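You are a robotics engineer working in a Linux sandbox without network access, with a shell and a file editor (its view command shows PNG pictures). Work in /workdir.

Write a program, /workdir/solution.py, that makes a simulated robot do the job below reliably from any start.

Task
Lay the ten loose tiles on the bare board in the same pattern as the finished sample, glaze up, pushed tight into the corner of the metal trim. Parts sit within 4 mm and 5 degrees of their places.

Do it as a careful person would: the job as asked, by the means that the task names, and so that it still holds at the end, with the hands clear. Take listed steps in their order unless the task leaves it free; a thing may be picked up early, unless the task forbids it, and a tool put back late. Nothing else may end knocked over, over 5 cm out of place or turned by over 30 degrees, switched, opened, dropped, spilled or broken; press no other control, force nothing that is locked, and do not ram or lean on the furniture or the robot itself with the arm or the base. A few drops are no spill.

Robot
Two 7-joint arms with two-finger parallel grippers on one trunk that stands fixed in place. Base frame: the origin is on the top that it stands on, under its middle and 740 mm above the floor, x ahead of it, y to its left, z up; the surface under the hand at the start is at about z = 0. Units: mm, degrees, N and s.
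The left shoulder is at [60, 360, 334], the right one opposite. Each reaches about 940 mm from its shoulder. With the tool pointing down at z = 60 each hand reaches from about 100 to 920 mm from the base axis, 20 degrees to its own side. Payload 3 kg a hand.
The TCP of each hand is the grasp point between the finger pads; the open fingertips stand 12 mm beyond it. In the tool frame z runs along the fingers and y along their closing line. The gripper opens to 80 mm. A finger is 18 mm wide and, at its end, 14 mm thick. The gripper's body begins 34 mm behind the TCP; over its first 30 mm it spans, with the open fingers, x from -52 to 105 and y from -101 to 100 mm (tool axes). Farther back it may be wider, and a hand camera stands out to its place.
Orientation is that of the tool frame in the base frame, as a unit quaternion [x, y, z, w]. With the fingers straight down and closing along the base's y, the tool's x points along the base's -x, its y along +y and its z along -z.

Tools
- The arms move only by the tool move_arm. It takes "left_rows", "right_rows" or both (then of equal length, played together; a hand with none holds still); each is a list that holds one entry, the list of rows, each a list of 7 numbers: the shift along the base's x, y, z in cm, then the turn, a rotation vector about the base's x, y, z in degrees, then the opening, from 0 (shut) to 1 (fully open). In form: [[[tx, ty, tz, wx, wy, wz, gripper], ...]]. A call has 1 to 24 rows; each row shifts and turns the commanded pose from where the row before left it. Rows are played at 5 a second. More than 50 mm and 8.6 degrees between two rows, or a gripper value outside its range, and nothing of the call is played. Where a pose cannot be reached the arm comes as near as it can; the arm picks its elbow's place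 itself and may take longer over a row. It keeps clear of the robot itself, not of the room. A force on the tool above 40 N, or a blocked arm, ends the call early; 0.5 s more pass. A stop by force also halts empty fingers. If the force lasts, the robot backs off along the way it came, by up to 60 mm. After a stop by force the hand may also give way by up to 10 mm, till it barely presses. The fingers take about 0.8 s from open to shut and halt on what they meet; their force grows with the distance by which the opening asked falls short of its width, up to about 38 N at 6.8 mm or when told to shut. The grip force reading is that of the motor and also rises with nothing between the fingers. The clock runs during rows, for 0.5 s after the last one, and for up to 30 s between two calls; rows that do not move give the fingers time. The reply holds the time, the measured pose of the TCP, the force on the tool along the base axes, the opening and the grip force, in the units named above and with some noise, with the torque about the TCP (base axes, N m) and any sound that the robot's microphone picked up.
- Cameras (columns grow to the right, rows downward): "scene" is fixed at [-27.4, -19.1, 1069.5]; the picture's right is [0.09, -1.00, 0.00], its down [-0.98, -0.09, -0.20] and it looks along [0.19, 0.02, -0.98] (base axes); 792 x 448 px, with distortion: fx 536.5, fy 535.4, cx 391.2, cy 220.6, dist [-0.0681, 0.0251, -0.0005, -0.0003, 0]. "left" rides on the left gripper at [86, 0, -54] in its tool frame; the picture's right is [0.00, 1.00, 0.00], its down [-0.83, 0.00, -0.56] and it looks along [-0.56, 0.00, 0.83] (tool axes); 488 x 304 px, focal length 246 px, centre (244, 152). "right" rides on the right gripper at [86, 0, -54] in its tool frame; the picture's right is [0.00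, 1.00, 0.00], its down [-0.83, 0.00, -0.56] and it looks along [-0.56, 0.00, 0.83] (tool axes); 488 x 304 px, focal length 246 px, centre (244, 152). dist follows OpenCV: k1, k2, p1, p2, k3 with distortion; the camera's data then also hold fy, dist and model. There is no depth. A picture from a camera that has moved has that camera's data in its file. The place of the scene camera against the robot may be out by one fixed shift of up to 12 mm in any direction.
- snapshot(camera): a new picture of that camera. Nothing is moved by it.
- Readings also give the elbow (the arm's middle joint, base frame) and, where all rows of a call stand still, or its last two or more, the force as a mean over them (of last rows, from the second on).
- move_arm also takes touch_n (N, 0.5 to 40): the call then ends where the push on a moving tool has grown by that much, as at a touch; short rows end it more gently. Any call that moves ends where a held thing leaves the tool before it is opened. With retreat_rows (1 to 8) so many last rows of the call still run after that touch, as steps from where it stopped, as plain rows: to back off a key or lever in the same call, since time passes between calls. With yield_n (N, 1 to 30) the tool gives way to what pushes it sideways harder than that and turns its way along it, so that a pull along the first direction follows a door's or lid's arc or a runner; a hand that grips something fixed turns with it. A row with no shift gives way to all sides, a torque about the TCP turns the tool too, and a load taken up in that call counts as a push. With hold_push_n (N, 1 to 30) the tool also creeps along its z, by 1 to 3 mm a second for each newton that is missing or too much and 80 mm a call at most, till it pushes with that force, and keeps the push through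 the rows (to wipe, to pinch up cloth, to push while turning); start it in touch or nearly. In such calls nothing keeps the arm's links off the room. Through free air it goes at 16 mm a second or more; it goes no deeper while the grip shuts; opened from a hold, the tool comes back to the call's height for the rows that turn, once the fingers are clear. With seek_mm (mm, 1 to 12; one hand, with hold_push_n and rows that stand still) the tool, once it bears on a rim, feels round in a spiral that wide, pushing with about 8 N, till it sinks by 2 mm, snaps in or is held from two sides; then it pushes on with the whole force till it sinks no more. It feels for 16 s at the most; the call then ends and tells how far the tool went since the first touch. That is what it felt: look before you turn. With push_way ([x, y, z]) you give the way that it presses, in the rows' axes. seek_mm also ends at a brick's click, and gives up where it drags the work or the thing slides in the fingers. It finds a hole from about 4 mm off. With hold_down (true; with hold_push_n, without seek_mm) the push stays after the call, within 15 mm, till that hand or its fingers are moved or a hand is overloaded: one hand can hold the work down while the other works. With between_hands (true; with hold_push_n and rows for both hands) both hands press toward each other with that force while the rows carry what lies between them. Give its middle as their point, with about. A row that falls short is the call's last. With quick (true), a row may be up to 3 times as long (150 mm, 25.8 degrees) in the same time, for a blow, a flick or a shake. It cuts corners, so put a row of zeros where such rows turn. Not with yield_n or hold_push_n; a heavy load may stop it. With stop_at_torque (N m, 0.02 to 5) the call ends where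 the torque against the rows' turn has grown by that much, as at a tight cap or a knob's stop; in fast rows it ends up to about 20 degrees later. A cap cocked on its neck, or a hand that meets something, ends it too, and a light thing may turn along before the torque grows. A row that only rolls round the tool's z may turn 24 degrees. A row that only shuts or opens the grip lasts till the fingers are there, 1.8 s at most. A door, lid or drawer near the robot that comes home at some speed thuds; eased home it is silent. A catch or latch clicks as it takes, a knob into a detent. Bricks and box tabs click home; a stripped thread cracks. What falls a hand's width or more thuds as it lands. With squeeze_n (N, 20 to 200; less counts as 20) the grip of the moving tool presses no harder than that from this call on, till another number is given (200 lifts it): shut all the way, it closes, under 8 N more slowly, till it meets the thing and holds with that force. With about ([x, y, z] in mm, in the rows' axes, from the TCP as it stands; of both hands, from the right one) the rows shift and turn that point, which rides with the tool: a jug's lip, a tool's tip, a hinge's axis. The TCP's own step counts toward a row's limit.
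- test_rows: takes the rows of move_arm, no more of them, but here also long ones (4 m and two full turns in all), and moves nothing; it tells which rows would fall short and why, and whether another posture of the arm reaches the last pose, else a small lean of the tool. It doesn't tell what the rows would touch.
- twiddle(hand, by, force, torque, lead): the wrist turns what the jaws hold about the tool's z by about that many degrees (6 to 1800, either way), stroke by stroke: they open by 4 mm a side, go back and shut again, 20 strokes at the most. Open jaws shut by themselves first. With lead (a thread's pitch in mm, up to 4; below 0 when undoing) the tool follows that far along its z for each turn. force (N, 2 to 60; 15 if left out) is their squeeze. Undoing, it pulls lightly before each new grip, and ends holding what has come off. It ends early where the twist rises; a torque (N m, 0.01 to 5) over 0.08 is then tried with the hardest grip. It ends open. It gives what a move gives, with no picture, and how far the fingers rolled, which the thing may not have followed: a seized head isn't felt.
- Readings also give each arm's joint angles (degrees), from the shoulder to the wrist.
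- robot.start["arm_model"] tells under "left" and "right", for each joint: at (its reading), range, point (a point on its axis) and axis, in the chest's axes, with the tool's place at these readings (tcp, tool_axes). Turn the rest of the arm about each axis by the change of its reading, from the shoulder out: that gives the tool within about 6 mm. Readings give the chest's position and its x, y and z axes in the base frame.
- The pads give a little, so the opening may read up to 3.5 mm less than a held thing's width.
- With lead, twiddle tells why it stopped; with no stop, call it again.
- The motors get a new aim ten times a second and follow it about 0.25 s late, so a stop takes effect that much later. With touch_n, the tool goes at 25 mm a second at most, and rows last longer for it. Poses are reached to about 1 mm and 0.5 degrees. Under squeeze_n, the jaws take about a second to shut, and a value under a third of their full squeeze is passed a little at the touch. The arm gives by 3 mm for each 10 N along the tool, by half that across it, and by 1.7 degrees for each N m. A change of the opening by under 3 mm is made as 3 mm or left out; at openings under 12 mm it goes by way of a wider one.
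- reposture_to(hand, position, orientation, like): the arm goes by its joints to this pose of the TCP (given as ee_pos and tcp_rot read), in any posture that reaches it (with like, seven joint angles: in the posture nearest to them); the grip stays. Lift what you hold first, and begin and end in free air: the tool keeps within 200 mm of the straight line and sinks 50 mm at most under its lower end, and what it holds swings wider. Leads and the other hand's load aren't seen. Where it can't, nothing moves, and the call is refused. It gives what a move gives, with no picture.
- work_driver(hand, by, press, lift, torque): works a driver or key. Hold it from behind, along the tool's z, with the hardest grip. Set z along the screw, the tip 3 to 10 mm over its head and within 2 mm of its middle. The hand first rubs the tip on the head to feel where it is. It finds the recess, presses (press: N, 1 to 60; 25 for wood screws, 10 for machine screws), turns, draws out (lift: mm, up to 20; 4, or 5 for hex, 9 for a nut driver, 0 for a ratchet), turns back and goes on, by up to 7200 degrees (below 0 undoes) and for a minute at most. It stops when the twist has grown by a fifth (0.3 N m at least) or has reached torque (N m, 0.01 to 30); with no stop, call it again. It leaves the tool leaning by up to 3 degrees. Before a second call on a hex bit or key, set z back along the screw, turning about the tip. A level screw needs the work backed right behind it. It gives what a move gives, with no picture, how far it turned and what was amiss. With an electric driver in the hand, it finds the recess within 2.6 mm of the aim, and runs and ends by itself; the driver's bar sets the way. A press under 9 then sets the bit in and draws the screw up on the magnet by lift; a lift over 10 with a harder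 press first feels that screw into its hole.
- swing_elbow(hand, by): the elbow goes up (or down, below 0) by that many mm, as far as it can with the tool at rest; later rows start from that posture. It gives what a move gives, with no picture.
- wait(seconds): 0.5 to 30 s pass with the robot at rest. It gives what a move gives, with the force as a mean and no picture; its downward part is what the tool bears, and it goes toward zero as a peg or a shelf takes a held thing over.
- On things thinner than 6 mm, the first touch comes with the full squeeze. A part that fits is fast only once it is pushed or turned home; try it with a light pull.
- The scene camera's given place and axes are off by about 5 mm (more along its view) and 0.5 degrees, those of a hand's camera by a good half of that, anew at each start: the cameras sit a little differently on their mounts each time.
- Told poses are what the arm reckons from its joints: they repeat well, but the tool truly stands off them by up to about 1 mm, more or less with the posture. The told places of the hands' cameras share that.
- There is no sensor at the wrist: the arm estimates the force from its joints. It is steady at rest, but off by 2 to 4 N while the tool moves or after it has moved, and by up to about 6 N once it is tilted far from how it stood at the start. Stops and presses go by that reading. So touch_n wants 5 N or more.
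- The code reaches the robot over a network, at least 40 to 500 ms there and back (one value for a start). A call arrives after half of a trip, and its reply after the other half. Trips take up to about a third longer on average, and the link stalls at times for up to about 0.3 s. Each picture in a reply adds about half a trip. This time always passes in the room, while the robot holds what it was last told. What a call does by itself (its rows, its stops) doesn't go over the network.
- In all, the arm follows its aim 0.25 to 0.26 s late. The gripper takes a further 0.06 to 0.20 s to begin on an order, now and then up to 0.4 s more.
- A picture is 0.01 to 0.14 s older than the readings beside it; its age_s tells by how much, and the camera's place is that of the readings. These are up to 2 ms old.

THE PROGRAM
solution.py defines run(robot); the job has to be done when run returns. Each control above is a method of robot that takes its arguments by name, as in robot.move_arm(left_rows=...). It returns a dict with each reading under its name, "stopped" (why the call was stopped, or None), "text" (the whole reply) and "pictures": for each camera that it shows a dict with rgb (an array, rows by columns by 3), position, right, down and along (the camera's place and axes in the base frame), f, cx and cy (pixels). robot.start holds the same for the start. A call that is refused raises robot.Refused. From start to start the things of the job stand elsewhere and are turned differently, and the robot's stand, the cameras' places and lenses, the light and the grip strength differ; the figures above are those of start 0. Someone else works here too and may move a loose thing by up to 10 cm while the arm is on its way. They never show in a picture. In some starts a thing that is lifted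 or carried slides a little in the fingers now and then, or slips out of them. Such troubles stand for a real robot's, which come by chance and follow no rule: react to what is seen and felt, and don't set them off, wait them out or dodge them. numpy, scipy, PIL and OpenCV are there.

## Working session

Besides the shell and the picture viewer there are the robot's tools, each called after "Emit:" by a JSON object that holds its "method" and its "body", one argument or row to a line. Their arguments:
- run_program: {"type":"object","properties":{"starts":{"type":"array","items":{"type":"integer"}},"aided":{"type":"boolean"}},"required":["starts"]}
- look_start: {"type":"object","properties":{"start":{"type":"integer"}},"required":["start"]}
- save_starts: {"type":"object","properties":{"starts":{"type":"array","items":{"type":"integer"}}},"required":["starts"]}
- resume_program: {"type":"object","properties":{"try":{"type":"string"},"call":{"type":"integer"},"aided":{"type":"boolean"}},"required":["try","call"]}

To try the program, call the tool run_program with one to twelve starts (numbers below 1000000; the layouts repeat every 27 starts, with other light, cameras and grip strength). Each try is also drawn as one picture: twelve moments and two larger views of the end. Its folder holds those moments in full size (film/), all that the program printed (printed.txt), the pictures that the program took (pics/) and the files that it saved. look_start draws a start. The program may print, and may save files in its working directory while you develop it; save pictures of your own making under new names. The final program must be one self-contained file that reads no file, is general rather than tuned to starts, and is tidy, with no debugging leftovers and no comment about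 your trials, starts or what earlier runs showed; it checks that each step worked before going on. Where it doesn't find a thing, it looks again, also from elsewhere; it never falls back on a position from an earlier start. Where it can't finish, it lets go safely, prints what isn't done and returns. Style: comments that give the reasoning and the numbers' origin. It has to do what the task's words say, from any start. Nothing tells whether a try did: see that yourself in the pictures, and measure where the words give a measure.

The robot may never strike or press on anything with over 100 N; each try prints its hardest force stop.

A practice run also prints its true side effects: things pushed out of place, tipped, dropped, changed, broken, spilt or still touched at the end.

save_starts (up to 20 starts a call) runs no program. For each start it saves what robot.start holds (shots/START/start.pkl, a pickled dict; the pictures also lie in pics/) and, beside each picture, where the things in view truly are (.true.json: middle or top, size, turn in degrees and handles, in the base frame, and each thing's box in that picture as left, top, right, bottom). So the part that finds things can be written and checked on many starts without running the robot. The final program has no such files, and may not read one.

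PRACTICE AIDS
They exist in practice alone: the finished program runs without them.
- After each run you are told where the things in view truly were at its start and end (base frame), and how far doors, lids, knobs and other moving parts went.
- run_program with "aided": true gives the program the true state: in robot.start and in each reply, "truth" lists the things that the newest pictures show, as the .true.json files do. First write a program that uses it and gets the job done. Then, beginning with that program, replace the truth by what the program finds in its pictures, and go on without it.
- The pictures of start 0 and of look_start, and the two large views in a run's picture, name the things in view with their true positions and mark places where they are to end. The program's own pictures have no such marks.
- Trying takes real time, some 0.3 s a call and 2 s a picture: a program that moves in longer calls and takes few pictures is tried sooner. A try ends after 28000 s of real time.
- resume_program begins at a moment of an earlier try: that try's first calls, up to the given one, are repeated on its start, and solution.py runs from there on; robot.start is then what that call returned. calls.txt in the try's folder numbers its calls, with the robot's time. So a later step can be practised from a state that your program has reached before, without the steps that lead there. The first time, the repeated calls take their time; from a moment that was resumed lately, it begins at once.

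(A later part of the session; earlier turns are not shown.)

Emit:
{"method": "run_program", "body": {
  "starts": [999,1000,1001,1002,1004,1005,1006,1007,1008,1009,1010,1019]
}}

```text
start 999: the program ran to its end; ended at 818 s after 477 calls; force stops 0; side effects: none; picture: runs/026_start999/film.png
truly, at the start (base frame, mm): bare backer board middle [283.0, -122.0, 12.0], turned -90.0 degrees; yellow square tile middle [309.0, -283.0, 6.0], turned 7.0 degrees; white oblong tile middle [250.0, 44.0, 6.0], turned -178.0 degrees; white oblong tile middle [253.0, -416.0, 6.0], turned -25.0 degrees; blue square tile middle [515.0, 73.0, 6.0], turned 127.0 degrees; blue square tile middle [361.0, -430.0, 6.0], turned -9.0 degrees; green oblong tile middle [343.0, 307.0, 6.0], turned -42.0 degrees; green oblong tile middle [193.0, -310.0, 6.0], turned 16.0 degrees; green oblong tile middle [145.0, 171.0, 6.0], turned -64.0 degrees; yellow square tile middle [329.0, 113.0, 6.0], turned 87.0 degrees; white oblong tile middle [498.0, -375.0, 6.0], turned -128.0 degrees; tile sample middle [522.0, -115.0, 127.0], turned -90.0 degrees
truly, at the end (base frame, mm): bare backer board middle [281.0, -119.0, 12.0], turned -91.0 degrees; yellow square tile middle [363.0, -40.0, 19.0], turned 89.0 degrees; white oblong tile middle [286.0, -39.0, 19.0], turned -1.0 degrees; white oblong tile middle [231.0, -193.0, 19.0], turned -2.0 degrees; blue square tile middle [361.0, -143.0, 19.0], turned 179.0 degrees; blue square tile middle [360.0, -195.0, 19.0], turned -1.0 degrees; green oblong tile middle [309.0, -167.0, 19.0], turned -91.0 degrees; green oblong tile middle [208.0, -63.0, 19.0], turned -91.0 degrees; green oblong tile middle [259.0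, -115.0, 19.0], turned 89.0 degrees; yellow square tile middle [207.0, -140.0, 19.0], turned 89.0 degrees; white oblong tile middle [336.0, -91.0, 19.0], turned 179.0 degrees
Looking again: the board isn't where it should be.
Looking again: the yellow square tile isn't where it should be.
All tiles lie tight in the sample's pattern.

start 1000: the program ran to its end; ended at 987 s after 622 calls; force stops 0; side effects: none; picture: runs/026_start1000/film.png
truly, at the start (base frame, mm): bare backer board middle [250.0, 291.0, 12.0], turned 177.0 degrees; yellow square tile middle [420.0, 189.0, 6.0], turned 40.0 degrees; white oblong tile middle [293.0, 491.0, 6.0], turned -18.0 degrees; white oblong tile middle [104.0, -36.0, 6.0], turned -71.0 degrees; blue square tile middle [427.0, 286.0, 6.0], turned -28.0 degrees; blue square tile middle [328.0, 26.0, 6.0], turned 98.0 degrees; green oblong tile middle [492.0, 607.0, 6.0], turned -10.0 degrees; green oblong tile middle [98.0, 98.0, 6.0], turned 5.0 degrees; green oblong tile middle [86.0, 573.0, 6.0], turned -165.0 degrees; yellow square tile middle [438.0, 450.0, 6.0], turned -124.0 degrees; white oblong tile middle [472.0, -39.0, 6.0], turned -149.0 degrees; tile sample middle [578.0, 248.0, 127.0], turned -89.0 degrees
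truly, at the end (base frame, mm): bare backer board middle [254.0, 288.0, 12.0], turned 178.0 degrees; yellow square tile middle [331.0, 206.0, 19.0], turned 88.0 degrees; white oblong tile middle [280.0, 233.0, 19.0], turned -92.0 degrees; white oblong tile middle [180.0, 339.0, 19.0], turned -92.0 degrees; blue square tile middle [177.0, 211.0, 19.0], turned 178.0 degrees; blue square tile middle [229.0, 209.0, 19.0], turned 178.0 degrees; green oblong tile middle [257.0, 311.0, 19.0], turned -2.0 degrees; green oblong tile middle [204.0, 261.0, 19.0], turned -2.0 degrees; green oblong tile middle [310.0, 360.0, 19.0], turned 178.0 degrees; yellow square tile middle [233.0, 363.0, 19.0], turned 178.0 degrees; white oblong tile middle [333.0, 283.0, 19.0], turned -92.0 degrees
Looking again: the board wasn't found.
All tiles lie tight in the sample's pattern.

start 1001: the program ran to its end; ended at 1301 s after 793 calls; force stops 0; side effects: none; picture: runs/026_start1001/film.png
truly, at the start (base frame, mm): bare backer board middle [229.0, -47.0, 12.0], turned 165.0 degrees; yellow square tile middle [440.0, -410.0, 6.0], turned 142.0 degrees; white oblong tile middle [324.0, 172.0, 6.0], turned 170.0 degrees; white oblong tile middle [464.0, -268.0, 6.0], turned 91.0 degrees; blue square tile middle [474.0, 335.0, 6.0], turned 96.0 degrees; blue square tile middle [342.0, -253.0, 6.0], turned -81.0 degrees; green oblong tile middle [371.0, 382.0, 6.0], turned -108.0 degrees; green oblong tile middle [167.0, -270.0, 6.0], turned 79.0 degrees; green oblong tile middle [202.0, 238.0, 6.0], turned 2.0 degrees; yellow square tile middle [496.0, 172.0, 6.0], turned 173.0 degrees; white oblong tile middle [310.0, -423.0, 6.0], turned -126.0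 degrees; tile sample middle [527.0, -17.0, 127.0], turned -90.0 degrees
truly, at the end (base frame, mm): bare backer board middle [232.0, -49.0, 12.0], turned 165.0 degrees; yellow square tile middle [229.0, 29.0, 19.0], turned 165.0 degrees; white oblong tile middle [246.0, -108.0, 19.0], turned 75.0 degrees; white oblong tile middle [308.0, -72.0, 19.0], turned 75.0 degrees; blue square tile middle [190.0, -120.0, 19.0], turned 165.0 degrees; blue square tile middle [140.0, -106.0, 19.0], turned -15.0 degrees; green oblong tile middle [178.0, -64.0, 19.0], turned 165.0 degrees; green oblong tile middle [241.0, -27.0, 19.0], turned 165.0 degrees; green oblong tile middle [303.0, 9.0, 19.0], turned -15.0 degrees; yellow square tile middle [288.0, -146.0, 19.0], turned 165.0 degrees; white oblong tile middle [172.0, 18.0, 19.0], turned -105.0 degrees
Looking again: no clear way to carry the yellow square tile.
Looking again: a tile slipped out of the fingers.
Looking again: the left hand didn't get down.
Looking again: a tile slipped out of the fingers.
All tiles lie tight in the sample's pattern.

start 1002: the program ran to its end; ended at 901 s after 517 calls; force stops 0; side effects: none; picture: runs/026_start1002/film.png
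truly, at the start (base frame, mm): bare backer board middle [287.0, -133.0, 12.0], turned -99.0 degrees; yellow square tile middle [418.0, -335.0, 6.0], turned 85.0 degrees; white oblong tile middle [359.0, 189.0, 6.0], turned 56.0 degrees; white oblong tile middle [311.0, -428.0, 6.0], turned 8.0 degrees; blue square tile middle [343.0, 52.0, 6.0], turned 41.0 degrees; blue square tile middle [498.0, -473.0, 6.0], turned 41.0 degrees; green oblong tile middle [236.0, 326.0, 6.0], turned 153.0 degrees; green oblong tile middle [205.0, -332.0, 6.0], turned -152.0 degrees; green oblong tile middle [213.0, 173.0, 6.0], turned -24.0 degrees; yellow square tile middle [472.0, 186.0, 6.0], turned 57.0 degrees; white oblong tile middle [246.0, -564.0, 6.0], turned -32.0 degrees; tile sample middle [581.0, -38.0, 127.0], turned -101.0 degrees
truly, at the end (base frame, mm): bare backer board middle [287.0, -133.0, 12.0], turned -99.0 degrees; yellow square tile middle [211.0, -144.0, 19.0], turned -9.0 degrees; white oblong tile middle [303.0, -54.0, 19.0], turned 171.0 degrees; white oblong tile middle [345.0, -113.0, 19.0], turned -9.0 degrees; blue square tile middle [362.0, -167.0, 19.0], turned 171.0 degrees; blue square tile middle [354.0, -219.0, 19.0], turned 81.0 degrees; green oblong tile middle [265.0, -126.0, 19.0], turned -99.0 degrees; green oblong tile middle [222.0, -68.0, 19.0], turned -99.0 degrees; green oblong tile middle [308.0, -185.0, 19.0], turned -99.0 degrees; yellow square tile middle [378.0, -66.0, 19.0], turned 171.0 degrees; white oblong tile middle [228.0, -199.0, 19.0], turned 171.0 degrees
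Looking again: a tile slipped out of the fingers.
Looking again: a tile slipped out of the fingers.
All tiles lie tight in the sample's pattern.

start 1004: the program ran to its end; ended at 1320 s after 708 calls; force stops 0; side effects: none; picture: runs/026_start1004/film.png
truly, at the start (base frame, mm): bare backer board middle [283.0, 378.0, 12.0], turned -90.0 degrees; yellow square tile middle [115.0, 229.0, 6.0], turned 67.0 degrees; white oblong tile middle [315.0, 561.0, 6.0], turned 105.0 degrees; white oblong tile middle [495.0, 159.0, 6.0], turned -160.0 degrees; blue square tile middle [203.0, 623.0, 6.0], turned 13.0 degrees; blue square tile middle [463.0, 49.0, 6.0], turned 113.0 degrees; green oblong tile middle [409.0, 794.0, 6.0], turned 174.0 degrees; green oblong tile middle [137.0, 53.0, 6.0], turned -132.0 degrees; green oblong tile middle [371.0, 667.0, 6.0], turned 172.0 degrees; yellow square tile middle [496.0, 630.0, 6.0], turned 71.0 degrees; white oblong tile middle [327.0, 168.0, 6.0], turned 32.0 degrees; tile sample middle [555.0, 383.0, 127.0], turned -96.0 degrees; red wing handle middle [370.0, -180.0, 13.0], turned -82.0 degrees; blue wing handle middle [420.0, -290.0, 13.0], turned -82.0 degrees
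truly, at the end (base frame, mm): bare backer board middle [283.0, 376.0, 12.0], turned -90.0 degrees; yellow square tile middle [209.0, 350.0, 19.0], turned 91.0 degrees; white oblong tile middle [235.0, 300.0, 19.0], turned 1.0 degrees; white oblong tile middle [336.0, 404.0, 19.0], turned -180.0 degrees; blue square tile middle [363.0, 302.0, 19.0], turned -90.0 degrees; blue square tile middle [363.0, 353.0, 19.0], turned -90.0 degrees; green oblong tile middle [208.0, 427.0, 19.0], turned 91.0 degrees; green oblong tile middle [312.0, 327.0, 19.0], turned 90.0 degrees; green oblong tile middle [260.0, 377.0, 19.0], turned 91.0 degrees; yellow square tile middle [362.0, 455.0, 19.0], turned 0.0 degrees; white oblong tile middle [285.0, 455.0, 19.0], turned -180.0 degrees
Looking again: a tile slipped out of the fingers.
All tiles lie tight in the sample's pattern.

start 1005: the program ran to its end; ended at 876 s after 519 calls; force stops 0; side effects: none; picture: runs/026_start1005/film.png
truly, at the start (base frame, mm): bare backer board middle [205.0, -23.0, 12.0], turned 179.0 degrees; yellow square tile middle [397.0, -353.0, 6.0], turned 157.0 degrees; white oblong tile middle [333.0, 395.0, 6.0], turned -165.0 degrees; white oblong tile middle [295.0, -342.0, 6.0], turned 1.0 degrees; blue square tile middle [393.0, 57.0, 6.0], turned 15.0 degrees; blue square tile middle [383.0, -242.0, 6.0], turned -98.0 degrees; green oblong tile middle [477.0, 244.0, 6.0], turned -91.0 degrees; green oblong tile middle [252.0, -221.0, 6.0], turned -161.0 degrees; green oblong tile middle [150.0, 233.0, 6.0], turned 134.0 degrees; yellow square tile middle [304.0, 231.0, 6.0], turned -36.0 degrees; white oblong tile middle [341.0, -467.0, 6.0], turned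 57.0 degrees; tile sample middle [609.0, -62.0, 127.0], turned -87.0 degrees
truly, at the end (base frame, mm): bare backer board middle [209.0, -22.0, 12.0], turned 179.0 degrees; yellow square tile middle [188.0, 53.0, 19.0], turned -91.0 degrees; white oblong tile middle [136.0, 29.0, 19.0], turned 89.0 degrees; white oblong tile middle [236.0, -76.0, 19.0], turned 89.0 degrees; blue square tile middle [134.0, -100.0, 19.0], turned -91.0 degrees; blue square tile middle [185.0, -101.0, 19.0], turned -1.0 degrees; green oblong tile middle [160.0, -49.0, 19.0], turned 179.0 degrees; green oblong tile middle [212.0, 1.0, 19.0], turned 179.0 degrees; green oblong tile middle [264.0, 51.0, 19.0], turned 179.0 degrees; yellow square tile middle [287.0, -103.0, 19.0], turned -1.0 degrees; white oblong tile middle [289.0, -26.0, 19.0], turned -91.0 degrees
Looking again: the green oblong tile isn't where it should be.
All tiles lie tight in the sample's pattern.

start 1006: the program ran to its end; ended at 910 s after 452 calls; force stops 0; side effects: none; picture: runs/026_start1006/film.png
truly, at the start (base frame, mm): bare backer board middle [329.0, -13.0, 12.0], turned 0.0 degrees; yellow square tile middle [421.0, -228.0, 6.0], turned 87.0 degrees; white oblong tile middle [357.0, 226.0, 6.0], turned -89.0 degrees; white oblong tile middle [297.0, -216.0, 6.0], turned -34.0 degrees; blue square tile middle [211.0, 279.0, 6.0], turned 101.0 degrees; blue square tile middle [347.0, -332.0, 6.0], turned 28.0 degrees; green oblong tile middle [348.0, 381.0, 6.0], turned -122.0 degrees; green oblong tile middle [82.0, -118.0, 6.0], turned 30.0 degrees; green oblong tile middle [93.0, 133.0, 6.0], turned 67.0 degrees; yellow square tile middle [480.0, 199.0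, 6.0], turned 78.0 degrees; white oblong tile middle [229.0, -456.0, 6.0], turned 55.0 degrees; tile sample middle [608.0, -93.0, 127.0], turned -98.0 degrees
truly, at the end (base frame, mm): bare backer board middle [271.0, 42.0, 12.0], turned 0.0 degrees; yellow square tile middle [293.0, -32.0, 19.0], turned 180.0 degrees; white oblong tile middle [191.0, 45.0, 19.0], turned -90.0 degrees; white oblong tile middle [242.0, 96.0, 19.0], turned 90.0 degrees; blue square tile middle [345.0, 122.0, 19.0], turned 90.0 degrees; blue square tile middle [293.0, 122.0, 19.0], turned 90.0 degrees; green oblong tile middle [268.0, 20.0, 19.0], turned 0.0 degrees; green oblong tile middle [217.0, -32.0, 19.0], turned 180.0 degrees; green oblong tile middle [319.0, 71.0, 19.0], turned 180.0 degrees; yellow square tile middle [191.0, 122.0, 19.0], turned 90.0 degrees; white oblong tile middle [345.0, -7.0, 19.0], turned -90.0 degrees
Looking again: the board isn't where it should be.
All tiles lie tight in the sample's pattern.

start 1007: the program ran to its end; ended at 1069 s after 572 calls; force stops 0; side effects: none; picture: runs/026_start1007/film.png
truly, at the start (base frame, mm): bare backer board middle [236.0, -29.0, 12.0], turned -85.0 degrees; yellow square tile middle [287.0, -237.0, 6.0], turned -21.0 degrees; white oblong tile middle [126.0, 222.0, 6.0], turned 50.0 degrees; white oblong tile middle [141.0, -232.0, 6.0], turned -166.0 degrees; blue square tile middle [299.0, 169.0, 6.0], turned 27.0 degrees; blue square tile middle [453.0, -345.0, 6.0], turned 139.0 degrees; green oblong tile middle [290.0, 442.0, 6.0], turned -137.0 degrees; green oblong tile middle [469.0, -245.0, 6.0], turned 174.0 degrees; green oblong tile middle [476.0,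 247.0, 6.0], turned 51.0 degrees; yellow square tile middle [224.0, 267.0, 6.0], turned -97.0 degrees; white oblong tile middle [286.0, -455.0, 6.0], turned -30.0 degrees; tile sample middle [516.0, -12.0, 127.0], turned -91.0 degrees
truly, at the end (base frame, mm): bare backer board middle [237.0, -31.0, 12.0], turned -85.0 degrees; yellow square tile middle [309.0, 54.0, 19.0], turned 5.0 degrees; white oblong tile middle [194.0, -111.0, 19.0], turned -174.0 degrees; white oblong tile middle [232.0, 47.0, 19.0], turned -175.0 degrees; blue square tile middle [318.0, -48.0, 19.0], turned 95.0 degrees; blue square tile middle [323.0, -99.0, 19.0], turned -85.0 degrees; green oblong tile middle [158.0, 14.0, 19.0], turned 95.0 degrees; green oblong tile middle [214.0, -32.0, 19.0], turned 95.0 degrees; green oblong tile middle [270.0, -78.0, 19.0], turned -85.0 degrees; yellow square tile middle [165.0, -63.0, 19.0], turned 5.0 degrees; white oblong tile middle [288.0, 1.0, 19.0], turned 5.0 degrees
Looking again: the green oblong tile isn't where it should be.
Looking again: no clear way to carry the white oblong tile.
All tiles lie tight in the sample's pattern.

start 1008: the program ran to its end; ended at 987 s after 484 calls; force stops 0; side effects: none; picture: runs/026_start1008/film.png
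truly, at the start (base frame, mm): bare backer board middle [318.0, -71.0, 12.0], turned -176.0 degrees; yellow square tile middle [474.0, -328.0, 6.0], turned -30.0 degrees; white oblong tile middle [295.0, 112.0, 6.0], turned -170.0 degrees; white oblong tile middle [170.0, -456.0, 6.0], turned -107.0 degrees; blue square tile middle [450.0, 115.0, 6.0], turned 75.0 degrees; blue square tile middle [392.0, -267.0, 6.0], turned -170.0 degrees; green oblong tile middle [369.0, 301.0, 6.0], turned 157.0 degrees; green oblong tile middle [256.0, -294.0, 6.0], turned -165.0 degrees; green oblong tile middle [206.0, 244.0, 6.0], turned -24.0 degrees; yellow square tile middle [357.0, 188.0, 6.0], turned 1.0 degrees; white oblong tile middle [397.0, -506.0, 6.0], turned -116.0 degrees; tile sample middle [574.0, -96.0, 127.0], turned -87.0 degrees
truly, at the end (base frame, mm): bare backer board middle [318.0, -72.0, 12.0], turned -176.0 degrees; yellow square tile middle [290.0, 1.0, 19.0], turned 4.0 degrees; white oblong tile middle [398.0, -69.0, 19.0], turned -86.0 degrees; white oblong tile middle [240.0, -28.0, 19.0], turned 94.0 degrees; blue square tile middle [301.0, -153.0, 19.0], turned 94.0 degrees; blue square tile middle [250.0, -156.0, 19.0], turned -86.0 degrees; green oblong tile middle [319.0, -49.0, 19.0], turned 4.0 degrees; green oblong tile middle [272.0, -103.0, 19.0], turned -176.0 degrees; green oblong tile middle [367.0, 6.0, 19.0], turned 4.0 degrees; yellow square tile middle [403.0, -146.0, 19.0], turned 4.0 degrees; white oblong tile middle [350.0, -123.0, 19.0], turned 94.0 degrees
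Looking again: a tile slipped out of the fingers.
Looking again: the yellow square tile isn't where it should be.
Looking again: a tile slipped out of the fingers.
Looking again: a tile slipped out of the fingers.
Looking again: the left hand fell short.
All tiles lie tight in the sample's pattern.

start 1009: the program ran to its end; ended at 1393 s after 639 calls; force stops 0; side effects: none; picture: runs/026_start1009/film.png
truly, at the start (base frame, mm): bare backer board middle [294.0, 377.0, 12.0], turned -86.0 degrees; yellow square tile middle [323.0, -57.0, 6.0], turned -127.0 degrees; white oblong tile middle [300.0, 751.0, 6.0], turned 77.0 degrees; white oblong tile middle [231.0, 88.0, 6.0], turned -52.0 degrees; blue square tile middle [306.0, 560.0, 6.0], turned 23.0 degrees; green oblong tile middle [145.0, 744.0, 6.0], turned -128.0 degrees; green oblong tile middle [257.0, 204.0, 6.0], turned 2.0 degrees; green oblong tile middle [169.0, 592.0, 6.0], turned 12.0 degrees; yellow square tile middle [475.0, 669.0, 6.0], turned -24.0 degrees; white oblong tile middle [449.0, 175.0, 6.0], turned 42.0 degrees; red wing handle middle [370.0, -180.0, 13.0], turned -82.0 degrees; blue wing handle middle [420.0, -290.0, 13.0], turned -82.0 degrees
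truly, at the end (base frame, mm): bare backer board middle [275.0, 313.0, 12.0], turned -86.0 degrees; yellow square tile middle [349.0, 397.0, 19.0], turned 4.0 degrees; white oblong tile middle [231.0, 235.0, 19.0], turned -176.0 degrees; white oblong tile middle [272.0, 392.0, 19.0], turned 4.0 degrees; blue square tile middle [359.0, 244.0, 19.0], turned 4.0 degrees; blue square tile middle [356.0, 295.0, 19.0], turned 94.0 degrees; green oblong tile middle [252.0, 314.0, 19.0], turned 94.0 degrees; green oblong tile middle [307.0, 265.0, 19.0], turned 94.0 degrees; green oblong tile middle [197.0, 361.0, 19.0], turned -86.0 degrees; yellow square tile middle [203.0, 284.0, 19.0], turned -176.0 degrees; white oblong tile middle [327.0, 344.0, 19.0], turned 4.0 degrees
Looking again: a tile slipped out of the fingers.
Looking again: the board isn't where it should be.
All tiles lie tight in the sample's pattern.

start 1010: the program ran to its end; ended at 682 s after 436 calls; force stops 0; side effects: none; picture: runs/026_start1010/film.png
truly, at the start (base frame, mm): bare backer board middle [246.0, -24.0, 12.0], turned -91.0 degrees; yellow square tile middle [472.0, -428.0, 6.0], turned -165.0 degrees; white oblong tile middle [262.0, 183.0, 6.0], turned -17.0 degrees; white oblong tile middle [287.0, -286.0, 6.0], turned -2.0 degrees; blue square tile middle [462.0, 196.0, 6.0], turned 100.0 degrees; blue square tile middle [436.0, -248.0, 6.0], turned -36.0 degrees; green oblong tile middle [283.0, 432.0, 6.0], turned 48.0 degrees; green oblong tile middle [301.0, -188.0, 6.0], turned -1.0 degrees; green oblong tile middle [374.0, 268.0, 6.0], turned -86.0 degrees; yellow square tile middle [474.0, 347.0, 6.0], turned 5.0 degrees; white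 oblong tile middle [411.0, -132.0, 6.0], turned -93.0 degrees; tile sample middle [610.0, 6.0, 127.0], turned -82.0 degrees
truly, at the end (base frame, mm): bare backer board middle [252.0, -24.0, 12.0], turned -91.0 degrees; yellow square tile middle [332.0, 54.0, 19.0], turned -1.0 degrees; white oblong tile middle [255.0, 55.0, 19.0], turned -1.0 degrees; white oblong tile middle [202.0, -99.0, 19.0], turned -1.0 degrees; blue square tile middle [330.0, -99.0, 19.0], turned 179.0 degrees; blue square tile middle [331.0, -48.0, 19.0], turned 89.0 degrees; green oblong tile middle [178.0, 31.0, 19.0], turned -91.0 degrees; green oblong tile middle [229.0, -21.0, 19.0], turned -91.0 degrees; green oblong tile middle [279.0, -73.0, 19.0], turned -91.0 degrees; yellow square tile middle [177.0, -46.0, 19.0], turned 179.0 degrees; white oblong tile middle [306.0, 4.0, 19.0], turned -1.0 degrees
All tiles lie tight in the sample's pattern.

start 1019: the program ran to its end; ended at 828 s after 431 calls; force stops 0; side effects: none; picture: runs/026_start1019/film.png
truly, at the start (base frame, mm): bare backer board middle [253.0, 81.0, 12.0], turned -91.0 degrees; yellow square tile middle [526.0, -218.0, 6.0], turned 104.0 degrees; white oblong tile middle [271.0, 251.0, 6.0], turned -13.0 degrees; white oblong tile middle [379.0, -110.0, 6.0], turned -48.0 degrees; blue square tile middle [514.0, 365.0, 6.0], turned 34.0 degrees; blue square tile middle [189.0, -174.0, 6.0], turned -107.0 degrees; green oblong tile middle [288.0, 366.0, 6.0], turned -61.0 degrees; green oblong tile middle [207.0, -99.0, 6.0], turned -2.0 degrees; green oblong tile middle [423.0, 251.0, 6.0], turned -83.0 degrees; yellow square tile middle [394.0, 465.0, 6.0], turned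 81.0 degrees; white oblong tile middle [210.0, -329.0, 6.0], turned 92.0 degrees; tile sample middle [605.0, 100.0, 127.0], turned -77.0 degrees
truly, at the end (base frame, mm): bare backer board middle [254.0, 81.0, 12.0], turned -91.0 degrees; yellow square tile middle [334.0, 160.0, 19.0], turned -91.0 degrees; white oblong tile middle [257.0, 161.0, 19.0], turned -1.0 degrees; white oblong tile middle [308.0, 109.0, 19.0], turned -1.0 degrees; blue square tile middle [332.0, 6.0, 19.0], turned 179.0 degrees; blue square tile middle [333.0, 58.0, 19.0], turned 179.0 degrees; green oblong tile middle [180.0, 136.0, 19.0], turned 89.0 degrees; green oblong tile middle [282.0, 33.0, 19.0], turned 89.0 degrees; green oblong tile middle [231.0, 84.0, 19.0], turned -90.0 degrees; yellow square tile middle [179.0, 59.0, 19.0], turned 0.0 degrees; white oblong tile middle [203.0, 7.0, 19.0], turned -1.0 degrees
All tiles lie tight in the sample's pattern.
```

```bash
cd /workdir && sed -n 1560,2000p solution.py
```

```text
    # ----- taking pictures

    def look(self, point, distance, options):
        """A view of a point by the best of the (penalty, arm, heading, slant) options, or None."""
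        spaces = {space.arm: space for space in self.body.spaces()}

        def make(arm, heading, slant):
            # The fingers hide the picture's foot, so the point is put 8 degrees above its middle.
            camera = (shift(*point) @ turn("z", heading) @ turn("y", 180 - slant)
                      @ shift(z=-distance) @ turn("y", -8) @ turn("z", 90))
            return spaces[arm].stance([camera @ inverse(arm.mount)], arm.width)

        stance = cheapest(options, make, 8)
        if stance is None:
            return None
        try:
            self.body.enter(stance)
        except Trouble as trouble:
            self.body.blame(trouble)
            return None
        return self.body.snap(stance.arm)

    def look_round(self, point, slant=10, arms=None, headings=(-90, 0, 90, 180)):
        """Close views from several sides: from 300 mm the board fills the picture."""
        ways = list(itertools.product(arms or self.body.arms, (0, -30, 30), (0, -15, 15, -30)))
        views = [self.look(point, 300, [(arm.idleness() + abs(aside) / 40 + abs(by) / 25, arm,
                                         heading + aside, slant + by) for arm, aside, by in ways])
                 for heading in headings]
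        return [view for view in views if view]

    def survey(self):
        """Two rows of views from 600 mm over each half of the table, each time from elsewhere."""
        aside, heading = [(0, 0), (110, 40), (-60, -40)][self.surveys % 3]
        self.surveys += 1
        stations = [(270, y) for y in (750, 520, 290, 60)] + [(500, y) for y in (0, 230, 460, 690)]
        views = [self.look((x, arm.side * (y + aside), 0), 600,
                           [(abs(by) / 30, arm, heading + by, 0) for by in (0, -30, 30, -90, 90)])
                 for arm in sorted(self.body.arms, key=Arm.idleness) for x, y in stations]
        if not any(views):
            raise Trouble("no view of the table could be taken")
        return [view for view in views if view]

    # ----- finding out what is where

    def get_to_know(self):
        """Finds all things, reads the pattern and calibrates both cameras."""
        scene, arms = self.scene, self.body.arms
        scene.board, scene.loose, scene.clutter = None, [], []
        views = self.survey()
        # The pads tell where a camera sits; the board, seen from all sides, tells how it is turned.
        fit(views, [], list, (12, 2), arms=arms)
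        scene.easel = find_easel(views)
        scene.places = read_pattern(views, scene.easel)
        scene.table = Plan(views, 0, scene.solids()).table()
        scene.board = find_board(views, scene)
        fit(views, [scene.board], scene.solids, (4, 2), arms=arms)
        find_tiles(views, scene)
        if scene.missing() and self.surveys < 3:
            raise Trouble(f"a {scene.missing()[0]} tile wasn't found")
        scene.clutter = find_clutter(views, scene, fixed_balls(arms))
        # The table's ends are seen poorly, and the hands have no business there.
        ys = [thing.pose[1, 3] for thing in scene.low_things()] + [-300, 300]
        scene.fenced = [(-1500, min(ys) - 330), (max(ys) + 330, 1500)]
        for arm in sorted(arms, key=Arm.idleness):
            own = [view for view in views if view.arm is arm]
            own += self.look_round(scene.board.middle(), arms=[arm])
            fit(own, scene.low_things(), scene.solids, (8, 4), arms=[arm])
        scene.easel = find_easel(views)
        find_tiles(views, scene)
        scene.clutter = find_clutter(views, scene, fixed_balls(arms))
        scene.table[..., 1] = scene.table[..., 1].clip(scene.fenced[0][1], scene.fenced[1][0])

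    def take_stock(self, point):
        """Checks the things round a point, and searches all the table for any that has gone."""
        scene = self.scene
        views = self.look_round(point, 25)          # slanted views tell heights
        if views and easel_has_moved(views, scene.easel):
            self.body.lift(views[-1].arm, TALLEST + 80)
            scene.easel = find_easel(views + self.survey())
        for attempt in range(3):
            views += self.survey() if attempt else []
            board_found = self.check_board(views)
            if board_found:
                self.check_tiles(views)
                if not scene.missing():
                    return
        if not board_found:
            raise Trouble("the board wasn't found")

    def check_board(self, views):
        """Tells whether the board is accounted for. A new find keeps the nearest quarter turn."""
        scene = self.scene
        shown = in_sight(views, scene.board, scene.solids([scene.board] + scene.laid))
        if shown and not self.measure_board(views):
            try:
                middle = find_board(views, scene).pose @ BOARD_MIDDLE
            except Trouble:
                return False
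            turned = yaw_of(middle) - yaw_of(scene.board.pose)
            scene.move_board(middle @ turn("z", wrap(turned, 90) - turned) @ inverse(BOARD_MIDDLE))
            self.measure_board(views)
        return True

    def check_tiles(self, views):
        scene = self.scene
        find_tiles(views, scene, LEVELS)            # first one that fell, as it may hide another
        if not scene.missing():
            self.check_glazes(views)
        scene.loose = [tile for tile in scene.loose
                       if not in_sight(views, tile, scene.solids([tile]))
                       or fit_tile(views, tile, scene) > SEEN]
        find_tiles(views, scene, LEVELS)

    def check_glazes(self, views):
        """Whether all laid tiles are there. From one that shows bare board, they count as loose."""
        scene = self.scene
        for index, tile in enumerate(scene.laid):
            solids = scene.solids([tile])
            if in_sight(views, tile, scene.solids(scene.laid)):
                points = apply(tile.pose, np.c_[tile.outline / 2, np.full(5, TILE_HEIGHT)])
                seen = shares(views, points, solids).mean(1)
                if seen[SHADE["grey"]] > 0.6 and seen[SHADE[tile.colour]] < 0.1:
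                    scene.loose += scene.laid[index + 1:]
                    del scene.laid[index:]
                    return False
        return True

    # ----- measuring

    @staticmethod
    def correction(view, thing, solids, least=0.6):
        """How a way that was planned on the scene has to be moved to suit a close view."""
        believed = thing.pose
        found = fit([view], [thing], lambda: solids, (6, 2))[0]
        change = thing.pose @ inverse(believed)
        if found < least or apart(change @ view.tool, view.tool) > 7:
            raise Trouble(f"the {thing} isn't where it should be")
        return change

    def tile_correction(self, view, tile):
        return self.correction(view, CloseUp(tile), self.scene.solids([tile]))

    def board_correction(self, view, held=None):
        scene = self.scene
        solids = scene.solids([scene.board] + scene.laid) + (held.boxes() if held else [])
        return self.correction(view, Work(scene.board, scene.laid), solids, 0.55)

    def measure_board(self, views):
        """By its own edges alone, as its tiles may have crept. Tells whether they were found."""
        board, solids = Board(self.scene.board.pose), self.scene.solids([self.scene.board])
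        found = fit(views, [board], lambda: solids, (20, 5))[0] > 0.75
        if found:
            self.scene.move_board(board.pose)
        return found

    def measure_tile(self, views, tile):
        """The edges down in a joint can't be told from the neighbour's, so they are left out."""
        scene, close = self.scene, CloseUp(tile)
        solids = scene.solids([tile]) + scene.board.boxes(3)[1:]
        solids += [other.boxes(3)[0] for other in scene.laid if other is not tile]
        found = fit(views, [close], lambda: solids, (6, 5))[0] > 0.6
        if found:
            tile.pose = close.pose
        return found

    def inspect(self, tiles, count=1):
        """Measures the board and these tiles on it in the same views, which it returns.

        Where so many views don't do, as in a lamp's glare, it takes more from other sides.
        """
        heading = yaw_of(self.body.stance.arm.pose @ inverse(FINGERS_DOWN))
        views = []
        for by in (0, 90, -90, 180):
            views += self.look_round(self.scene.board.middle(), headings=[heading + by])
            if ((len(views) >= count or by == 180) and self.measure_board(views)
                    and all(self.measure_tile(views, tile) for tile in tiles)):
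                return views
        raise Trouble("the board or a tile on it isn't where it should be")


# ---------------------------------------------------------------------------------------------
# Choosing what to do
# ---------------------------------------------------------------------------------------------

# A push goes this far past a tile's place. The arm gives by about as much before the loose board
# begins to slide, so the tile ends tight and the board stays.
OVERSHOOT = 1.8
TOLERANCE = 4.0                  # from the task
EASY = 3.5                       # the cost up to which a stance needs at most a slight lean
STRIDE = 55.0                    # the board is slid this far at most between two looks


def kept_joint(place):
    """The gap that a tile is left with.

    The sample's joints add up along its rows. Where closing all of them would take a tile to
    within a millimetre of the tolerance, it keeps its own.
    """
    closed = length(-place.pose[:2, 3] % (PITCH / 2))
    return JOINT if closed > TOLERANCE - 1 else 0.0


class Transfer:
    """How one arm takes a tile from one stance to another."""

    def __init__(self, tile, grip, pick, put):
        self.tile, self.grip, self.pick, self.put = tile, grip, pick, put
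        self.load = tile.at(inverse(grip))  # the tile in the tool's frame
        self.cost = pick.cost + put.cost


class Choice:
    """Anything else that has a cost."""

    def __init__(self, value, cost):
        self.value, self.cost = value, cost


class Planner:
    """Chooses arms, grips and spots. It moves nothing."""

    def __init__(self, body):
        self.body, self.scene = body, body.scene
        self.fixed = fixed_balls(body.arms)[None]

    # ----- tiles

    def picks(self, tile):
        """(penalty, space, grip, stance) for each way to pick a tile up."""
        found = [(penalty + space.arm.idleness(), space, grip, pick_stance(space, tile, grip))
                 for space in self.body.spaces(tile) for penalty, grip in grips(tile)
                 if not tile.is_askew()]
        return [each for each in found if each[-1]]

    @staticmethod
    def transfer(tile, picks, goal):
        def make(space, grip, pick):
            put = put_stance(space, goal, grip)
            return put and Transfer(tile, grip, pick, put)

        return cheapest(picks, make)

    def push(self, scene, tile, place, axis, extra=0.0, bound=np.inf):
        """The stance that pushes a tile along one of the board's axes as far as its place."""
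        direction = -scene.board.pose[:3, axis]
        face = back_face(tile, direction)
        home = back_face(place.at(scene.board.pose @ place.pose), direction)
        distance = (home - face)[:3, 3] @ direction + (-kept_joint(place) or OVERSHOOT) + extra
        return push_stance(self.body.spaces(tile, scene), face, distance, bound=bound)

    def pushing_cost(self, scene, place, gaps, bound=np.inf):
        cost, gaps = 0, gaps.copy()
        for axis in np.argsort(-gaps):
            tile = place.at(scene.board.pose @ shift(*gaps) @ place.pose)
            stance = self.push(scene, tile, place, axis, bound=bound)
            if stance is None:
                return np.inf
            cost, gaps[axis] = max(cost, stance.cost), 0
        return cost

    def can_push(self, tile, place):
        gaps = (inverse(self.scene.board.pose) @ tile.pose - place.pose)[:2, 3]
        return np.isfinite(self.pushing_cost(self.scene.without(tile), place, gaps))

    def fetch(self, tiles, place):
        """The best way to bring one of these tiles to where it can be pushed to its place."""
        scene = self.scene
        picks = {tile: self.picks(tile) for tile in tiles}

        def make(tile, gaps):
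            goal = place.at(scene.board.pose @ shift(*gaps) @ place.pose)
            transfer = self.transfer(tile, picks[tile], goal)
            if transfer:
                transfer.cost += self.pushing_cost(scene.without(tile), place, gaps)
            return transfer

        return cheapest([(penalty, tile, gaps) for tile in tiles if picks[tile]
                         for penalty, gaps in landings(place)], make)

    def is_free(self, tile, room, without, reserved=()):
        """Whether a tile could lie there, with so much room to all else."""
        scene, balls = self.scene, tile.balls()
        boxes = scene.low_boxes(without) + scene.tall_boxes() + list(reserved)
        return (scene.inside_table(tile.pose[:3, 3]) > 70 and box_gaps(balls, boxes).min() > room
                and ball_gaps(balls[None], self.fixed)[0] > room)

    def aside(self, tile, reserved=()):
        """A way to take a tile to a free spot, best one that both arms can pick from with ease."""
        picks, spaces = self.picks(tile), self.body.spaces(tile)
        best_grip = grips(tile)[0][1]
        unavoidable = min([penalty + pick.cost for penalty, _, _, pick in picks], default=0)

        def make(goal):
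            if not self.is_free(goal, FINGER_ROOM + 5, tile, reserved):
                return None
            again = [pick_stance(space, goal, best_grip) for space in spaces]
            costs = [min(stance.cost, EASY) if stance else EASY for stance in again]
            transfer = self.transfer(tile, picks, goal) if min(costs) < 1.5 else None
            if transfer:
                transfer.cost += sum(costs) - unavoidable
            return transfer

        spots = [flat_pose(x, y, yaw) for x in range(220, 640, 60) for y in range(-720, 721, 60)
                 for yaw in (0, 90)]
        return cheapest([(apart(spot, tile.pose) / 150, tile.at(spot)) for spot in spots
                         if picks and apart(spot, tile.pose) > 60], make)

    def drag(self, tile):
        """How to slide a tile from where no grip fits to where one does: (stance, tile after)."""
        scene, spaces = self.scene, self.body.spaces(tile)
        tall, low = scene.tall_boxes(), scene.solids([tile])
        under = [box_gaps(tile.flat(0).balls(), [each]).min() < 0 < tile.pose[2, 3] - 2
                 and each[0][2, 3] < tile.corners()[:, 2].max() - 4 for each in low]
        beside = tall + [each for each, holds in zip(low, under) if not holds]

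        def room(each):
            balls = each.balls()
            return min(box_gaps(balls, beside).min(), ball_gaps(balls[None], self.fixed)[0])

        def make(move):
            way = [tile.at(shift(*move * part) @ tile.pose) for part in np.linspace(1, 0, 8)]
            ends = [way[0].flat(level) for level in LEVELS[:2] if level < tile.pose[2, 3] + 1]
            ends = [end for end in ends if self.is_free(end, 0, tile) and scene.bears(end)]
            if not ends or min(map(room, way)) < min(room(tile), 0) - 1:
                return None
            pick = cheapest([(penalty, space, ends[0], grip) for space in spaces
                             for penalty, grip in grips(tile)], pick_stance, EASY)
            stance = pick and drag_stance(spaces, tile, move)
            return stance and Choice((stance, ends[0]), stance.cost + pick.cost)

        units = [turn("z", yaw_of(tile.pose) + yaw)[:3, 0] for yaw in range(0, 360, 45)]
        # A tile that leans slides best downhill, where its top faces.
        return cheapest([(distance / 40 + 2 - 8 * unit @ tile.pose[:3, 2], distance * unit)
                         for unit in units for distance in (25, 45, 70, 100, 140)], make)

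    # ----- the board

    def board_push(self, scene, move, bound=np.inf):
        """A stance that slides the board along one of its axes with two spread fingers.

        They push on the middle of its outer edge or, while it is bare, on the trim from within.
        """
        way = scene.board.pose @ BOARD_MIDDLE @ turn("z", bearing(move))
        inner, trim_ahead = BOARD_MIDDLE[0, 3], move.sum() < 0
        faces = [way @ shift(-inner - TRIM_WIDTH, 0, 0 if trim_ahead else BOARD_TOP)]
        if trim_ahead and not scene.laid:
            faces.append(way @ shift(inner, 0, BOARD_TOP))
        bare = scene.supposing(scene.board.pose, [], scene.loose)
        spaces = self.body.spaces(bare.board, bare)
        return cheapest([(0, spaces, face, length(move), FULL_OPENING, bound) for face in faces],
                        push_stance)

    @staticmethod
    def strides(start, end):
        """The first stride from one pose of the board to another, and how many it takes."""
        move = (inverse(start) @ end)[:2, 3]
        count = int(length(move) / STRIDE) + 1
        return move / count, count

    def board_room(self, pose):
        """The board's distance from the robot, from tall things and from the table's edge."""
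        balls = as_balls(apply(pose, Board(pose).edges()[:, 0]))
        return np.array([ball_gaps(balls[None], self.fixed)[0],
                         box_gaps(balls, self.scene.tall_boxes()).min(),
                         min(map(self.scene.inside_table, balls))])

    def can_slide(self, start, end, laid):
        """Whether the board can be slid along one leg, with the loose tiles out of the way."""
        rooms = np.array([self.board_room(pose) for pose in np.linspace(start, end, 10)])
        if (rooms < np.minimum(rooms[[0, -1]].min(0) - 1, 10)).any():
            return False
        move, count = self.strides(start, end)
        stages = [start @ shift(*move * done) for done in range(count)]
        return all(self.board_push(self.scene.supposing(pose, laid, []), move, 1.5 * EASY)
                   for pose in stages)

    @staticmethod
    def track(poses, margin):
        """Boxes round what the board sweeps on its way through these poses."""
        boxes = []
        for start, end in zip(poses, poses[1:]):
            move = (inverse(start) @ end)[:2, 3]
            boxes.append(box(start, (*np.minimum(move, 0) - TRIM_WIDTH, 0),
                             (*np.maximum(move, 0) + BOARD_INSIDE, TRIM_TOP), margin))
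        return boxes

    def tiles_in(self, boxes):
        return [tile for tile in self.scene.loose if box_gaps(tile.balls(), boxes).min() < 0]

    def slideway(self, start, goal, laid):
        """The board's poses on a way of up to two legs along its axes. Small ones are left out."""
        move = (inverse(start @ BOARD_MIDDLE) @ goal @ BOARD_MIDDLE)[:2, 3]
        legs = [shift(*leg) for leg in np.diag(move) if length(leg) > 8]
        ways = [list(itertools.accumulate([start, *order], np.matmul))
                for order in itertools.permutations(legs)]

        def make(poses):
            possible = all(self.can_slide(a, b, laid) for a, b in zip(poses, poses[1:]))
            return Choice(poses, 0) if possible else None

        return cheapest([(0.6 * len(self.tiles_in(self.track(way, 12))), way)
                         for way in ways], make)

    def place_cost(self, scene, place, bound):
        """How hard it is to set a tile down near a place and push it there."""
        spaces = self.body.spaces(scene=scene)

        def make(gaps):
            pushing = self.pushing_cost(scene, place, gaps, bound)
            goal = place.at(scene.board.pose @ shift(*gaps) @ place.pose)
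            options = [(penalty, space, goal, grip)
                       for space in spaces for penalty, grip in grips(goal)]
            put = np.isfinite(pushing) and cheapest(options, put_stance, bound)
            return Choice(gaps, max(pushing, put.cost)) if put else None

        best = cheapest([each for each in landings(place) if each[0] < 1], make, bound)
        return best.cost if best else np.inf

    def working_spot(self, home):
        """Where the hands get at all places that are left, and whence the board can come home.

        It may lie so close to an arm's foot or the post that no hand fits in between.
        """
        scene, start, places = self.scene, self.scene.board.pose, self.scene.places
        done, needed = len(scene.laid), np.minimum(self.board_room(start) - 1, 10)

        def make(spot):
            if (self.board_room(spot) < needed).any():
                return None
            worst = 0
            for count in reversed(range(done, len(places))):
                then = scene.supposing(spot, places[:count], [])
                worst = max(worst, self.place_cost(then, places[count], EASY + 0.8))
                if np.isinf(worst):
                    return None
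            there = self.slideway(start, spot, places[:done])
            # Within 25 mm, half of what the task allows, the board counts as not moved.
            back = there and (apart(spot, home) <= 25 or self.slideway(spot, home, places))
            return Choice(spot, (worst + there.cost) / 3) if back else None

        distances = [0, *np.outer((24, 50, 80, 120, 160, 200, 250, 300), (1, -1)).ravel()]
```

```bash
cd /workdir && sed -n 2000,2310p solution.py
```

```text
        distances = [0, *np.outer((24, 50, 80, 120, 160, 200, 250, 300), (1, -1)).ravel()]
        moves = itertools.product(distances, repeat=2)
        best = cheapest([(any(move) + 0.3 * np.count_nonzero(move) + np.abs(move).sum() / 150,
                          start @ shift(*move)) for move in moves], make)
        return best.value if best else start


# ---------------------------------------------------------------------------------------------
# The job
# ---------------------------------------------------------------------------------------------

FIRMLY = 25.0                    # N that end a push; the fully tiled board slides at half that
CREEP = 2.0                      # mm a row while pushing; much faster, the board jams on the table
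SNUG = 1.5                       # mm and degrees: twice the error of measuring a laid tile
PATIENCE = 30                    # steps that may pass without a further tile being laid


class Job:
    def __init__(self, robot):
        self.scene = Scene()
        self.body = Body(robot, self.scene)
        self.eyes, self.planner = Eyes(self.body), Planner(self.body)
        self.carrying = None                # the transfer that is under way
        self.home = self.spot = None        # where the board belongs, and where it is worked on
        self.done = False

    # ----- handling a tile

    def holds_tile(self):
        """The pads give by a millimetre or so."""
        return abs(self.body.stance.arm.width - (PITCH - JOINT - 1)) < 4

    def pick_up(self, transfer):
        body, tile, arm = self.body, transfer.tile, transfer.pick.arm
        body.enter(transfer.pick)
        change = self.eyes.tile_correction(body.snap(arm), tile)
        if body.space(arm, tile).route(transfer.put, PITCH, transfer.load) is None:
            raise Blocked(f"no clear way to carry the {tile}")
        over, at = (change @ tool for tool in transfer.pick.tools)
        body.lower(arm, at)
        body.glide(arm, [0])
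        if not self.holds_tile():
            raise Blocked(f"the fingers didn't close on the {tile}")
        self.scene.loose.remove(tile)
        self.carrying = transfer
        body.glide(arm, [over])
        self.check_hold()

    def check_hold(self):
        if not self.holds_tile():
            raise Trouble("a tile slipped out of the fingers")

    def put_down(self, stance):
        """Sets the carried tile down as planned, and makes sure that it lies there."""
        body, arm, load = self.body, stance.arm, self.carrying.load
        body.travel(stance, load)
        self.check_hold()
        over, at = stance.tools
        tile = load.at(at @ load.pose)
        if tile.pose[2, 3] > BOARD_TOP / 2:
            change = self.eyes.board_correction(body.snap(arm), load.at(over @ load.pose))
            over, at = change @ over, change @ at
        body.lower(arm, at, 9, 4)           # a tile that has slid or swung in the grip lands early
        self.check_hold()
        body.glide(arm, [RELEASE_OPENING])
        self.carrying = None
        self.scene.loose.append(tile)
        body.glide(arm, [over])
        tile.pose = self.eyes.tile_correction(body.snap(arm), tile) @ tile.pose

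    def carry(self, transfer):
        self.pick_up(transfer)
        self.put_down(transfer.put)

    def drag(self, tile, stance, goal):
        """Slides a tile along under the fingertips, as one does with a coin."""
        body, arm = self.body, stance.arm
        body.enter(stance)
        _, start, end, over = stance.tools
        body.lower(arm, above(start, -8), 14)
        with contextlib.suppress(Blocked):  # the hand sinks with a tile that comes off its perch
            body.glide(arm, [arm.aim] * 6 + [shift(*(end - start)[:2, 3]) @ arm.aim], CREEP,
                       hold_push_n=GENTLY - 2, push_way=[0, 0, -1])
        body.lift(arm, over[2, 3])
        tile.pose = goal.pose
        self.eyes.take_stock(goal.pose[:3, 3])

    def clear_away(self, tiles, reserved=()):
        """Takes one of the tiles to a free spot, or else slides one to where it can be gripped."""
        transfer = next(filter(None, (self.planner.aside(tile, reserved) for tile in tiles)), None)
        if transfer:
            self.carry(transfer)
            return
        for tile in tiles:
            drag = self.planner.drag(tile)
            if drag:
                self.drag(tile, *drag.value)
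                return
        self.spot = None
        raise Trouble(f"no hand gets at the {tiles[0]}")

    # ----- laying

    def stroke(self, stance):
        """A push on the board or a tile on it: down, along and up, placed by a look from above."""
        body, arm = self.body, stance.arm
        body.enter(stance)
        change = self.eyes.board_correction(body.snap(arm))
        _, start, end, _ = (change @ tool for tool in stance.tools)
        body.lower(arm, start)
        body.glide(arm, [end], CREEP, touch_n=FIRMLY)
        back = (start - end)[:2, 3] * STAND_OFF / max(apart(start, end), STAND_OFF)
        clear = shift(*back, TIP_CLEARANCE) @ end   # off the face first, or the pads would lift it
        body.glide(arm, [clear, clear, above(clear)])

    def misfit(self, tile, place):
        """A tile's gaps to its place along the board's axes, and how far it is twisted."""
        pose = inverse(self.scene.board.pose) @ tile.pose
        twist = wrap(yaw_of(pose) - yaw_of(place.pose), tile.symmetry)
        return (pose - place.pose)[:2, 3], abs(twist)

    def is_home(self, tile, place, slack=SNUG):
        gaps, twist = self.misfit(tile, place)
        tight = gaps.max() < slack + kept_joint(place) and twist < slack + 0.5
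        return tight and self.is_lined_up(tile, place)

    def is_lined_up(self, tile, place):
        gaps, twist = self.misfit(tile, place)
        return tile.colour == place.colour and gaps.min() > -3 and twist < 12

    def push(self, tile, place, axis, extra):
        stance = self.planner.push(self.scene, tile, place, axis, extra)
        if stance is None:
            raise Trouble(f"no hand gets behind the {tile}")
        self.stroke(stance)
        gaps = self.misfit(tile, place)[0] * (np.arange(2) != axis)
        tile.pose = self.scene.board.pose @ shift(*gaps) @ place.pose

    def push_home(self, tile, place):
        """Pushes from both open sides, the long way first, until the tile is seen to lie tight."""
        for attempt in range(4):
            gaps, twist = self.misfit(tile, place)
            for axis in np.argsort(-gaps):
                if gaps[axis] > SNUG / 2 + kept_joint(place) or twist > SNUG:
                    self.push(tile, place, axis, 0.7 * attempt)
            self.eyes.inspect([tile], 1 + (attempt > 0))
            if self.is_home(tile, place, SNUG + 0.4 * attempt):
                self.scene.accept(tile)
                return
        raise Trouble(f"the {tile} doesn't go home")

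    def lay_next(self):
        """One step toward filling the next place."""
        scene, planner = self.scene, self.planner
        place, strays = scene.places[len(scene.laid)], scene.strays()
        for tile in strays:
            if self.is_home(tile, place):
                scene.accept(tile)
                return
            if len(strays) == 1 and self.is_lined_up(tile, place) and planner.can_push(tile, place):
                self.push_home(tile, place)
                return
        tiles = [tile for tile in strays or scene.loose if tile.colour == place.colour]
        if not tiles and not strays:
            raise Trouble(f"no {place} was found")
        transfer = len(strays) < 2 and planner.fetch(tiles, place)
        if transfer and transfer.pick.cost < 2 * EASY:
            self.carry(transfer)
            return
        # Either a tile on or by the board keeps the fingers out, or ours needs a fresh grip.
        middle = scene.board.pose @ shift(*place.pose[:2, 3])
        near = [box(middle, (-30, -30, 0), (110, 110, TRIM_TOP))]
        self.clear_away(strays[::-1] or planner.tiles_in(near) + tiles, near)

    def loose_rows(self, slack):
        """(tile, place, axis) at the end of each full row whose gaps add up to over the slack."""
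        return [(tile, place, axis) for tile, place in zip(self.scene.laid, self.scene.places)
                for axis in (0, 1) if place.corners()[:, axis].max() > (CELLS - 0.5) * PITCH
                and self.misfit(tile, place)[0][axis] > slack]

    def tighten(self):
        """Pushes loose rows together; against a whole row the arm gives by a millimetre more."""
        for end in self.loose_rows(SNUG + JOINT / 2):
            if self.planner.push(self.scene, *end):
                self.push(*end, 1.0)
                self.eyes.inspect(self.scene.laid, 2)

    def check_all(self):
        """Measures every tile once more and looks at its glaze."""
        if not self.eyes.check_glazes(self.eyes.inspect(self.scene.laid, 3)):
            raise Trouble("a laid tile has gone")
        self.done = not self.loose_rows(SNUG + JOINT)
        if not self.done:
            self.tighten()

    # ----- the board

    def slide_board(self, goal):
        """One step toward getting the board to a pose. Tells whether there was one to make."""
        scene, planner = self.scene, self.planner
        way = planner.slideway(scene.board.pose, goal, scene.places[:len(scene.laid)])
        if way is None or len(way.value) < 2:
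            return False
        move, _ = planner.strides(*way.value[:2])
        stance = planner.board_push(scene, move)
        tiles = planner.tiles_in(planner.track(way.value, 12 if stance else 35))
        if tiles:
            self.clear_away(tiles, planner.track(way.value, 40))
        elif stance:
            self.stroke(stance)
            scene.move_board(scene.board.pose @ shift(*move))
            self.eyes.inspect(scene.laid, 2 if scene.laid else 1)
            self.tighten()                  # sliding shakes the tiles loose, a millimetre a stride
        return bool(tiles or stance)

    def short_of_home(self, distance):
        away = (self.scene.board.pose - self.home)[:3, 3]
        return shift(*away * distance / max(length(away), distance, 1)) @ self.home

    # ----- the whole

    def step(self):
        """Does the next thing that is due."""
        scene = self.scene
        if self.home is None:
            self.eyes.get_to_know()
            self.home = scene.board.pose
        elif scene.perched():
            self.clear_away(scene.perched())
        elif len(scene.laid) == len(scene.places):
            if not any(self.slide_board(self.short_of_home(by)) for by in (0, 15, 30)):
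                self.check_all()
        elif self.spot is None:
            self.spot = self.planner.working_spot(self.home)
        elif scene.strays() or not self.slide_board(self.spot):
            self.lay_next()

    def free_hand(self):
        """Puts back what the working hand holds, or failing that lowers it, and lifts the hand."""
        body, arm = self.body, self.body.stance.arm
        if self.carrying and self.holds_tile():
            with contextlib.suppress(Trouble):
                body.lift(arm)
                stance = put_stance(body.space(arm), self.carrying.tile, self.carrying.grip)
                if stance:
                    self.put_down(stance)
        if self.carrying and self.holds_tile():
            with contextlib.suppress(Trouble):
                body.lower(arm, above(arm.pose, self.carrying.grip[2, 3] - arm.pose[2, 3]), 9, 4)
        self.carrying = None
        if arm.width > arm.opening + 5:
            body.glide(arm, [min(arm.width + 9, FULL_OPENING)])
        body.lift(arm)

    def recover(self, trouble):
        """Gets the hand clear and finds out how things stand."""
        board, point = self.scene.board.pose, self.body.stance.arm.pose[:3, 3] * (1, 1, 0)
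        self.free_hand()
        self.eyes.take_stock(point)
        if apart(board @ BOARD_MIDDLE, self.scene.board.pose @ BOARD_MIDDLE) > 15:
            self.spot = None
            if not isinstance(trouble, Blocked):    # someone else has moved it, which is let be
                self.home = self.scene.board.pose @ inverse(board) @ self.home

    def work(self):
        for arm in self.body.arms:
            # A hand may start right beside the easel; straight up is the one way known to be free.
            with contextlib.suppress(Trouble):
                self.body.lift(arm, TALLEST + 80)
        most, steps, trouble = 0, 0, None
        while not self.done and steps < PATIENCE:
            try:
                if trouble and self.home is not None:
                    self.recover(trouble)
                trouble = None
                self.step()
            except Trouble as new:
                print(f"Looking again: {new}.")
                trouble = new
                self.body.blame(trouble)
            steps = 0 if len(self.scene.laid) > most else steps + 1
            most = max(most, len(self.scene.laid))

    def finish(self):
        """Lets go, takes the hands clear and reports."""
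        scene = self.scene
        if self.body.stance:
            with contextlib.suppress(Trouble):
                self.free_hand()
        for arm in self.body.arms:
            with contextlib.suppress(Trouble):
                self.body.park(arm)
        if self.done:
            print("All tiles lie tight in the sample's pattern.")
        elif self.home is None:
            print("Not done: the sample, the board or the tiles weren't found; nothing is laid.")
        elif len(scene.laid) < len(scene.places):
            print("Not done, still to lay:", ", ".join(map(str, scene.places[len(scene.laid):])))
        else:
            print("Not done: all tiles are laid, but they weren't seen to lie tight.")
        if self.home is not None and apart(self.home, scene.board.pose) > 40:
            print("Not done: the board isn't back where it lay.")


def run(robot):
    job = Job(robot)
    try:
        job.work()
    finally:
        job.finish()
```

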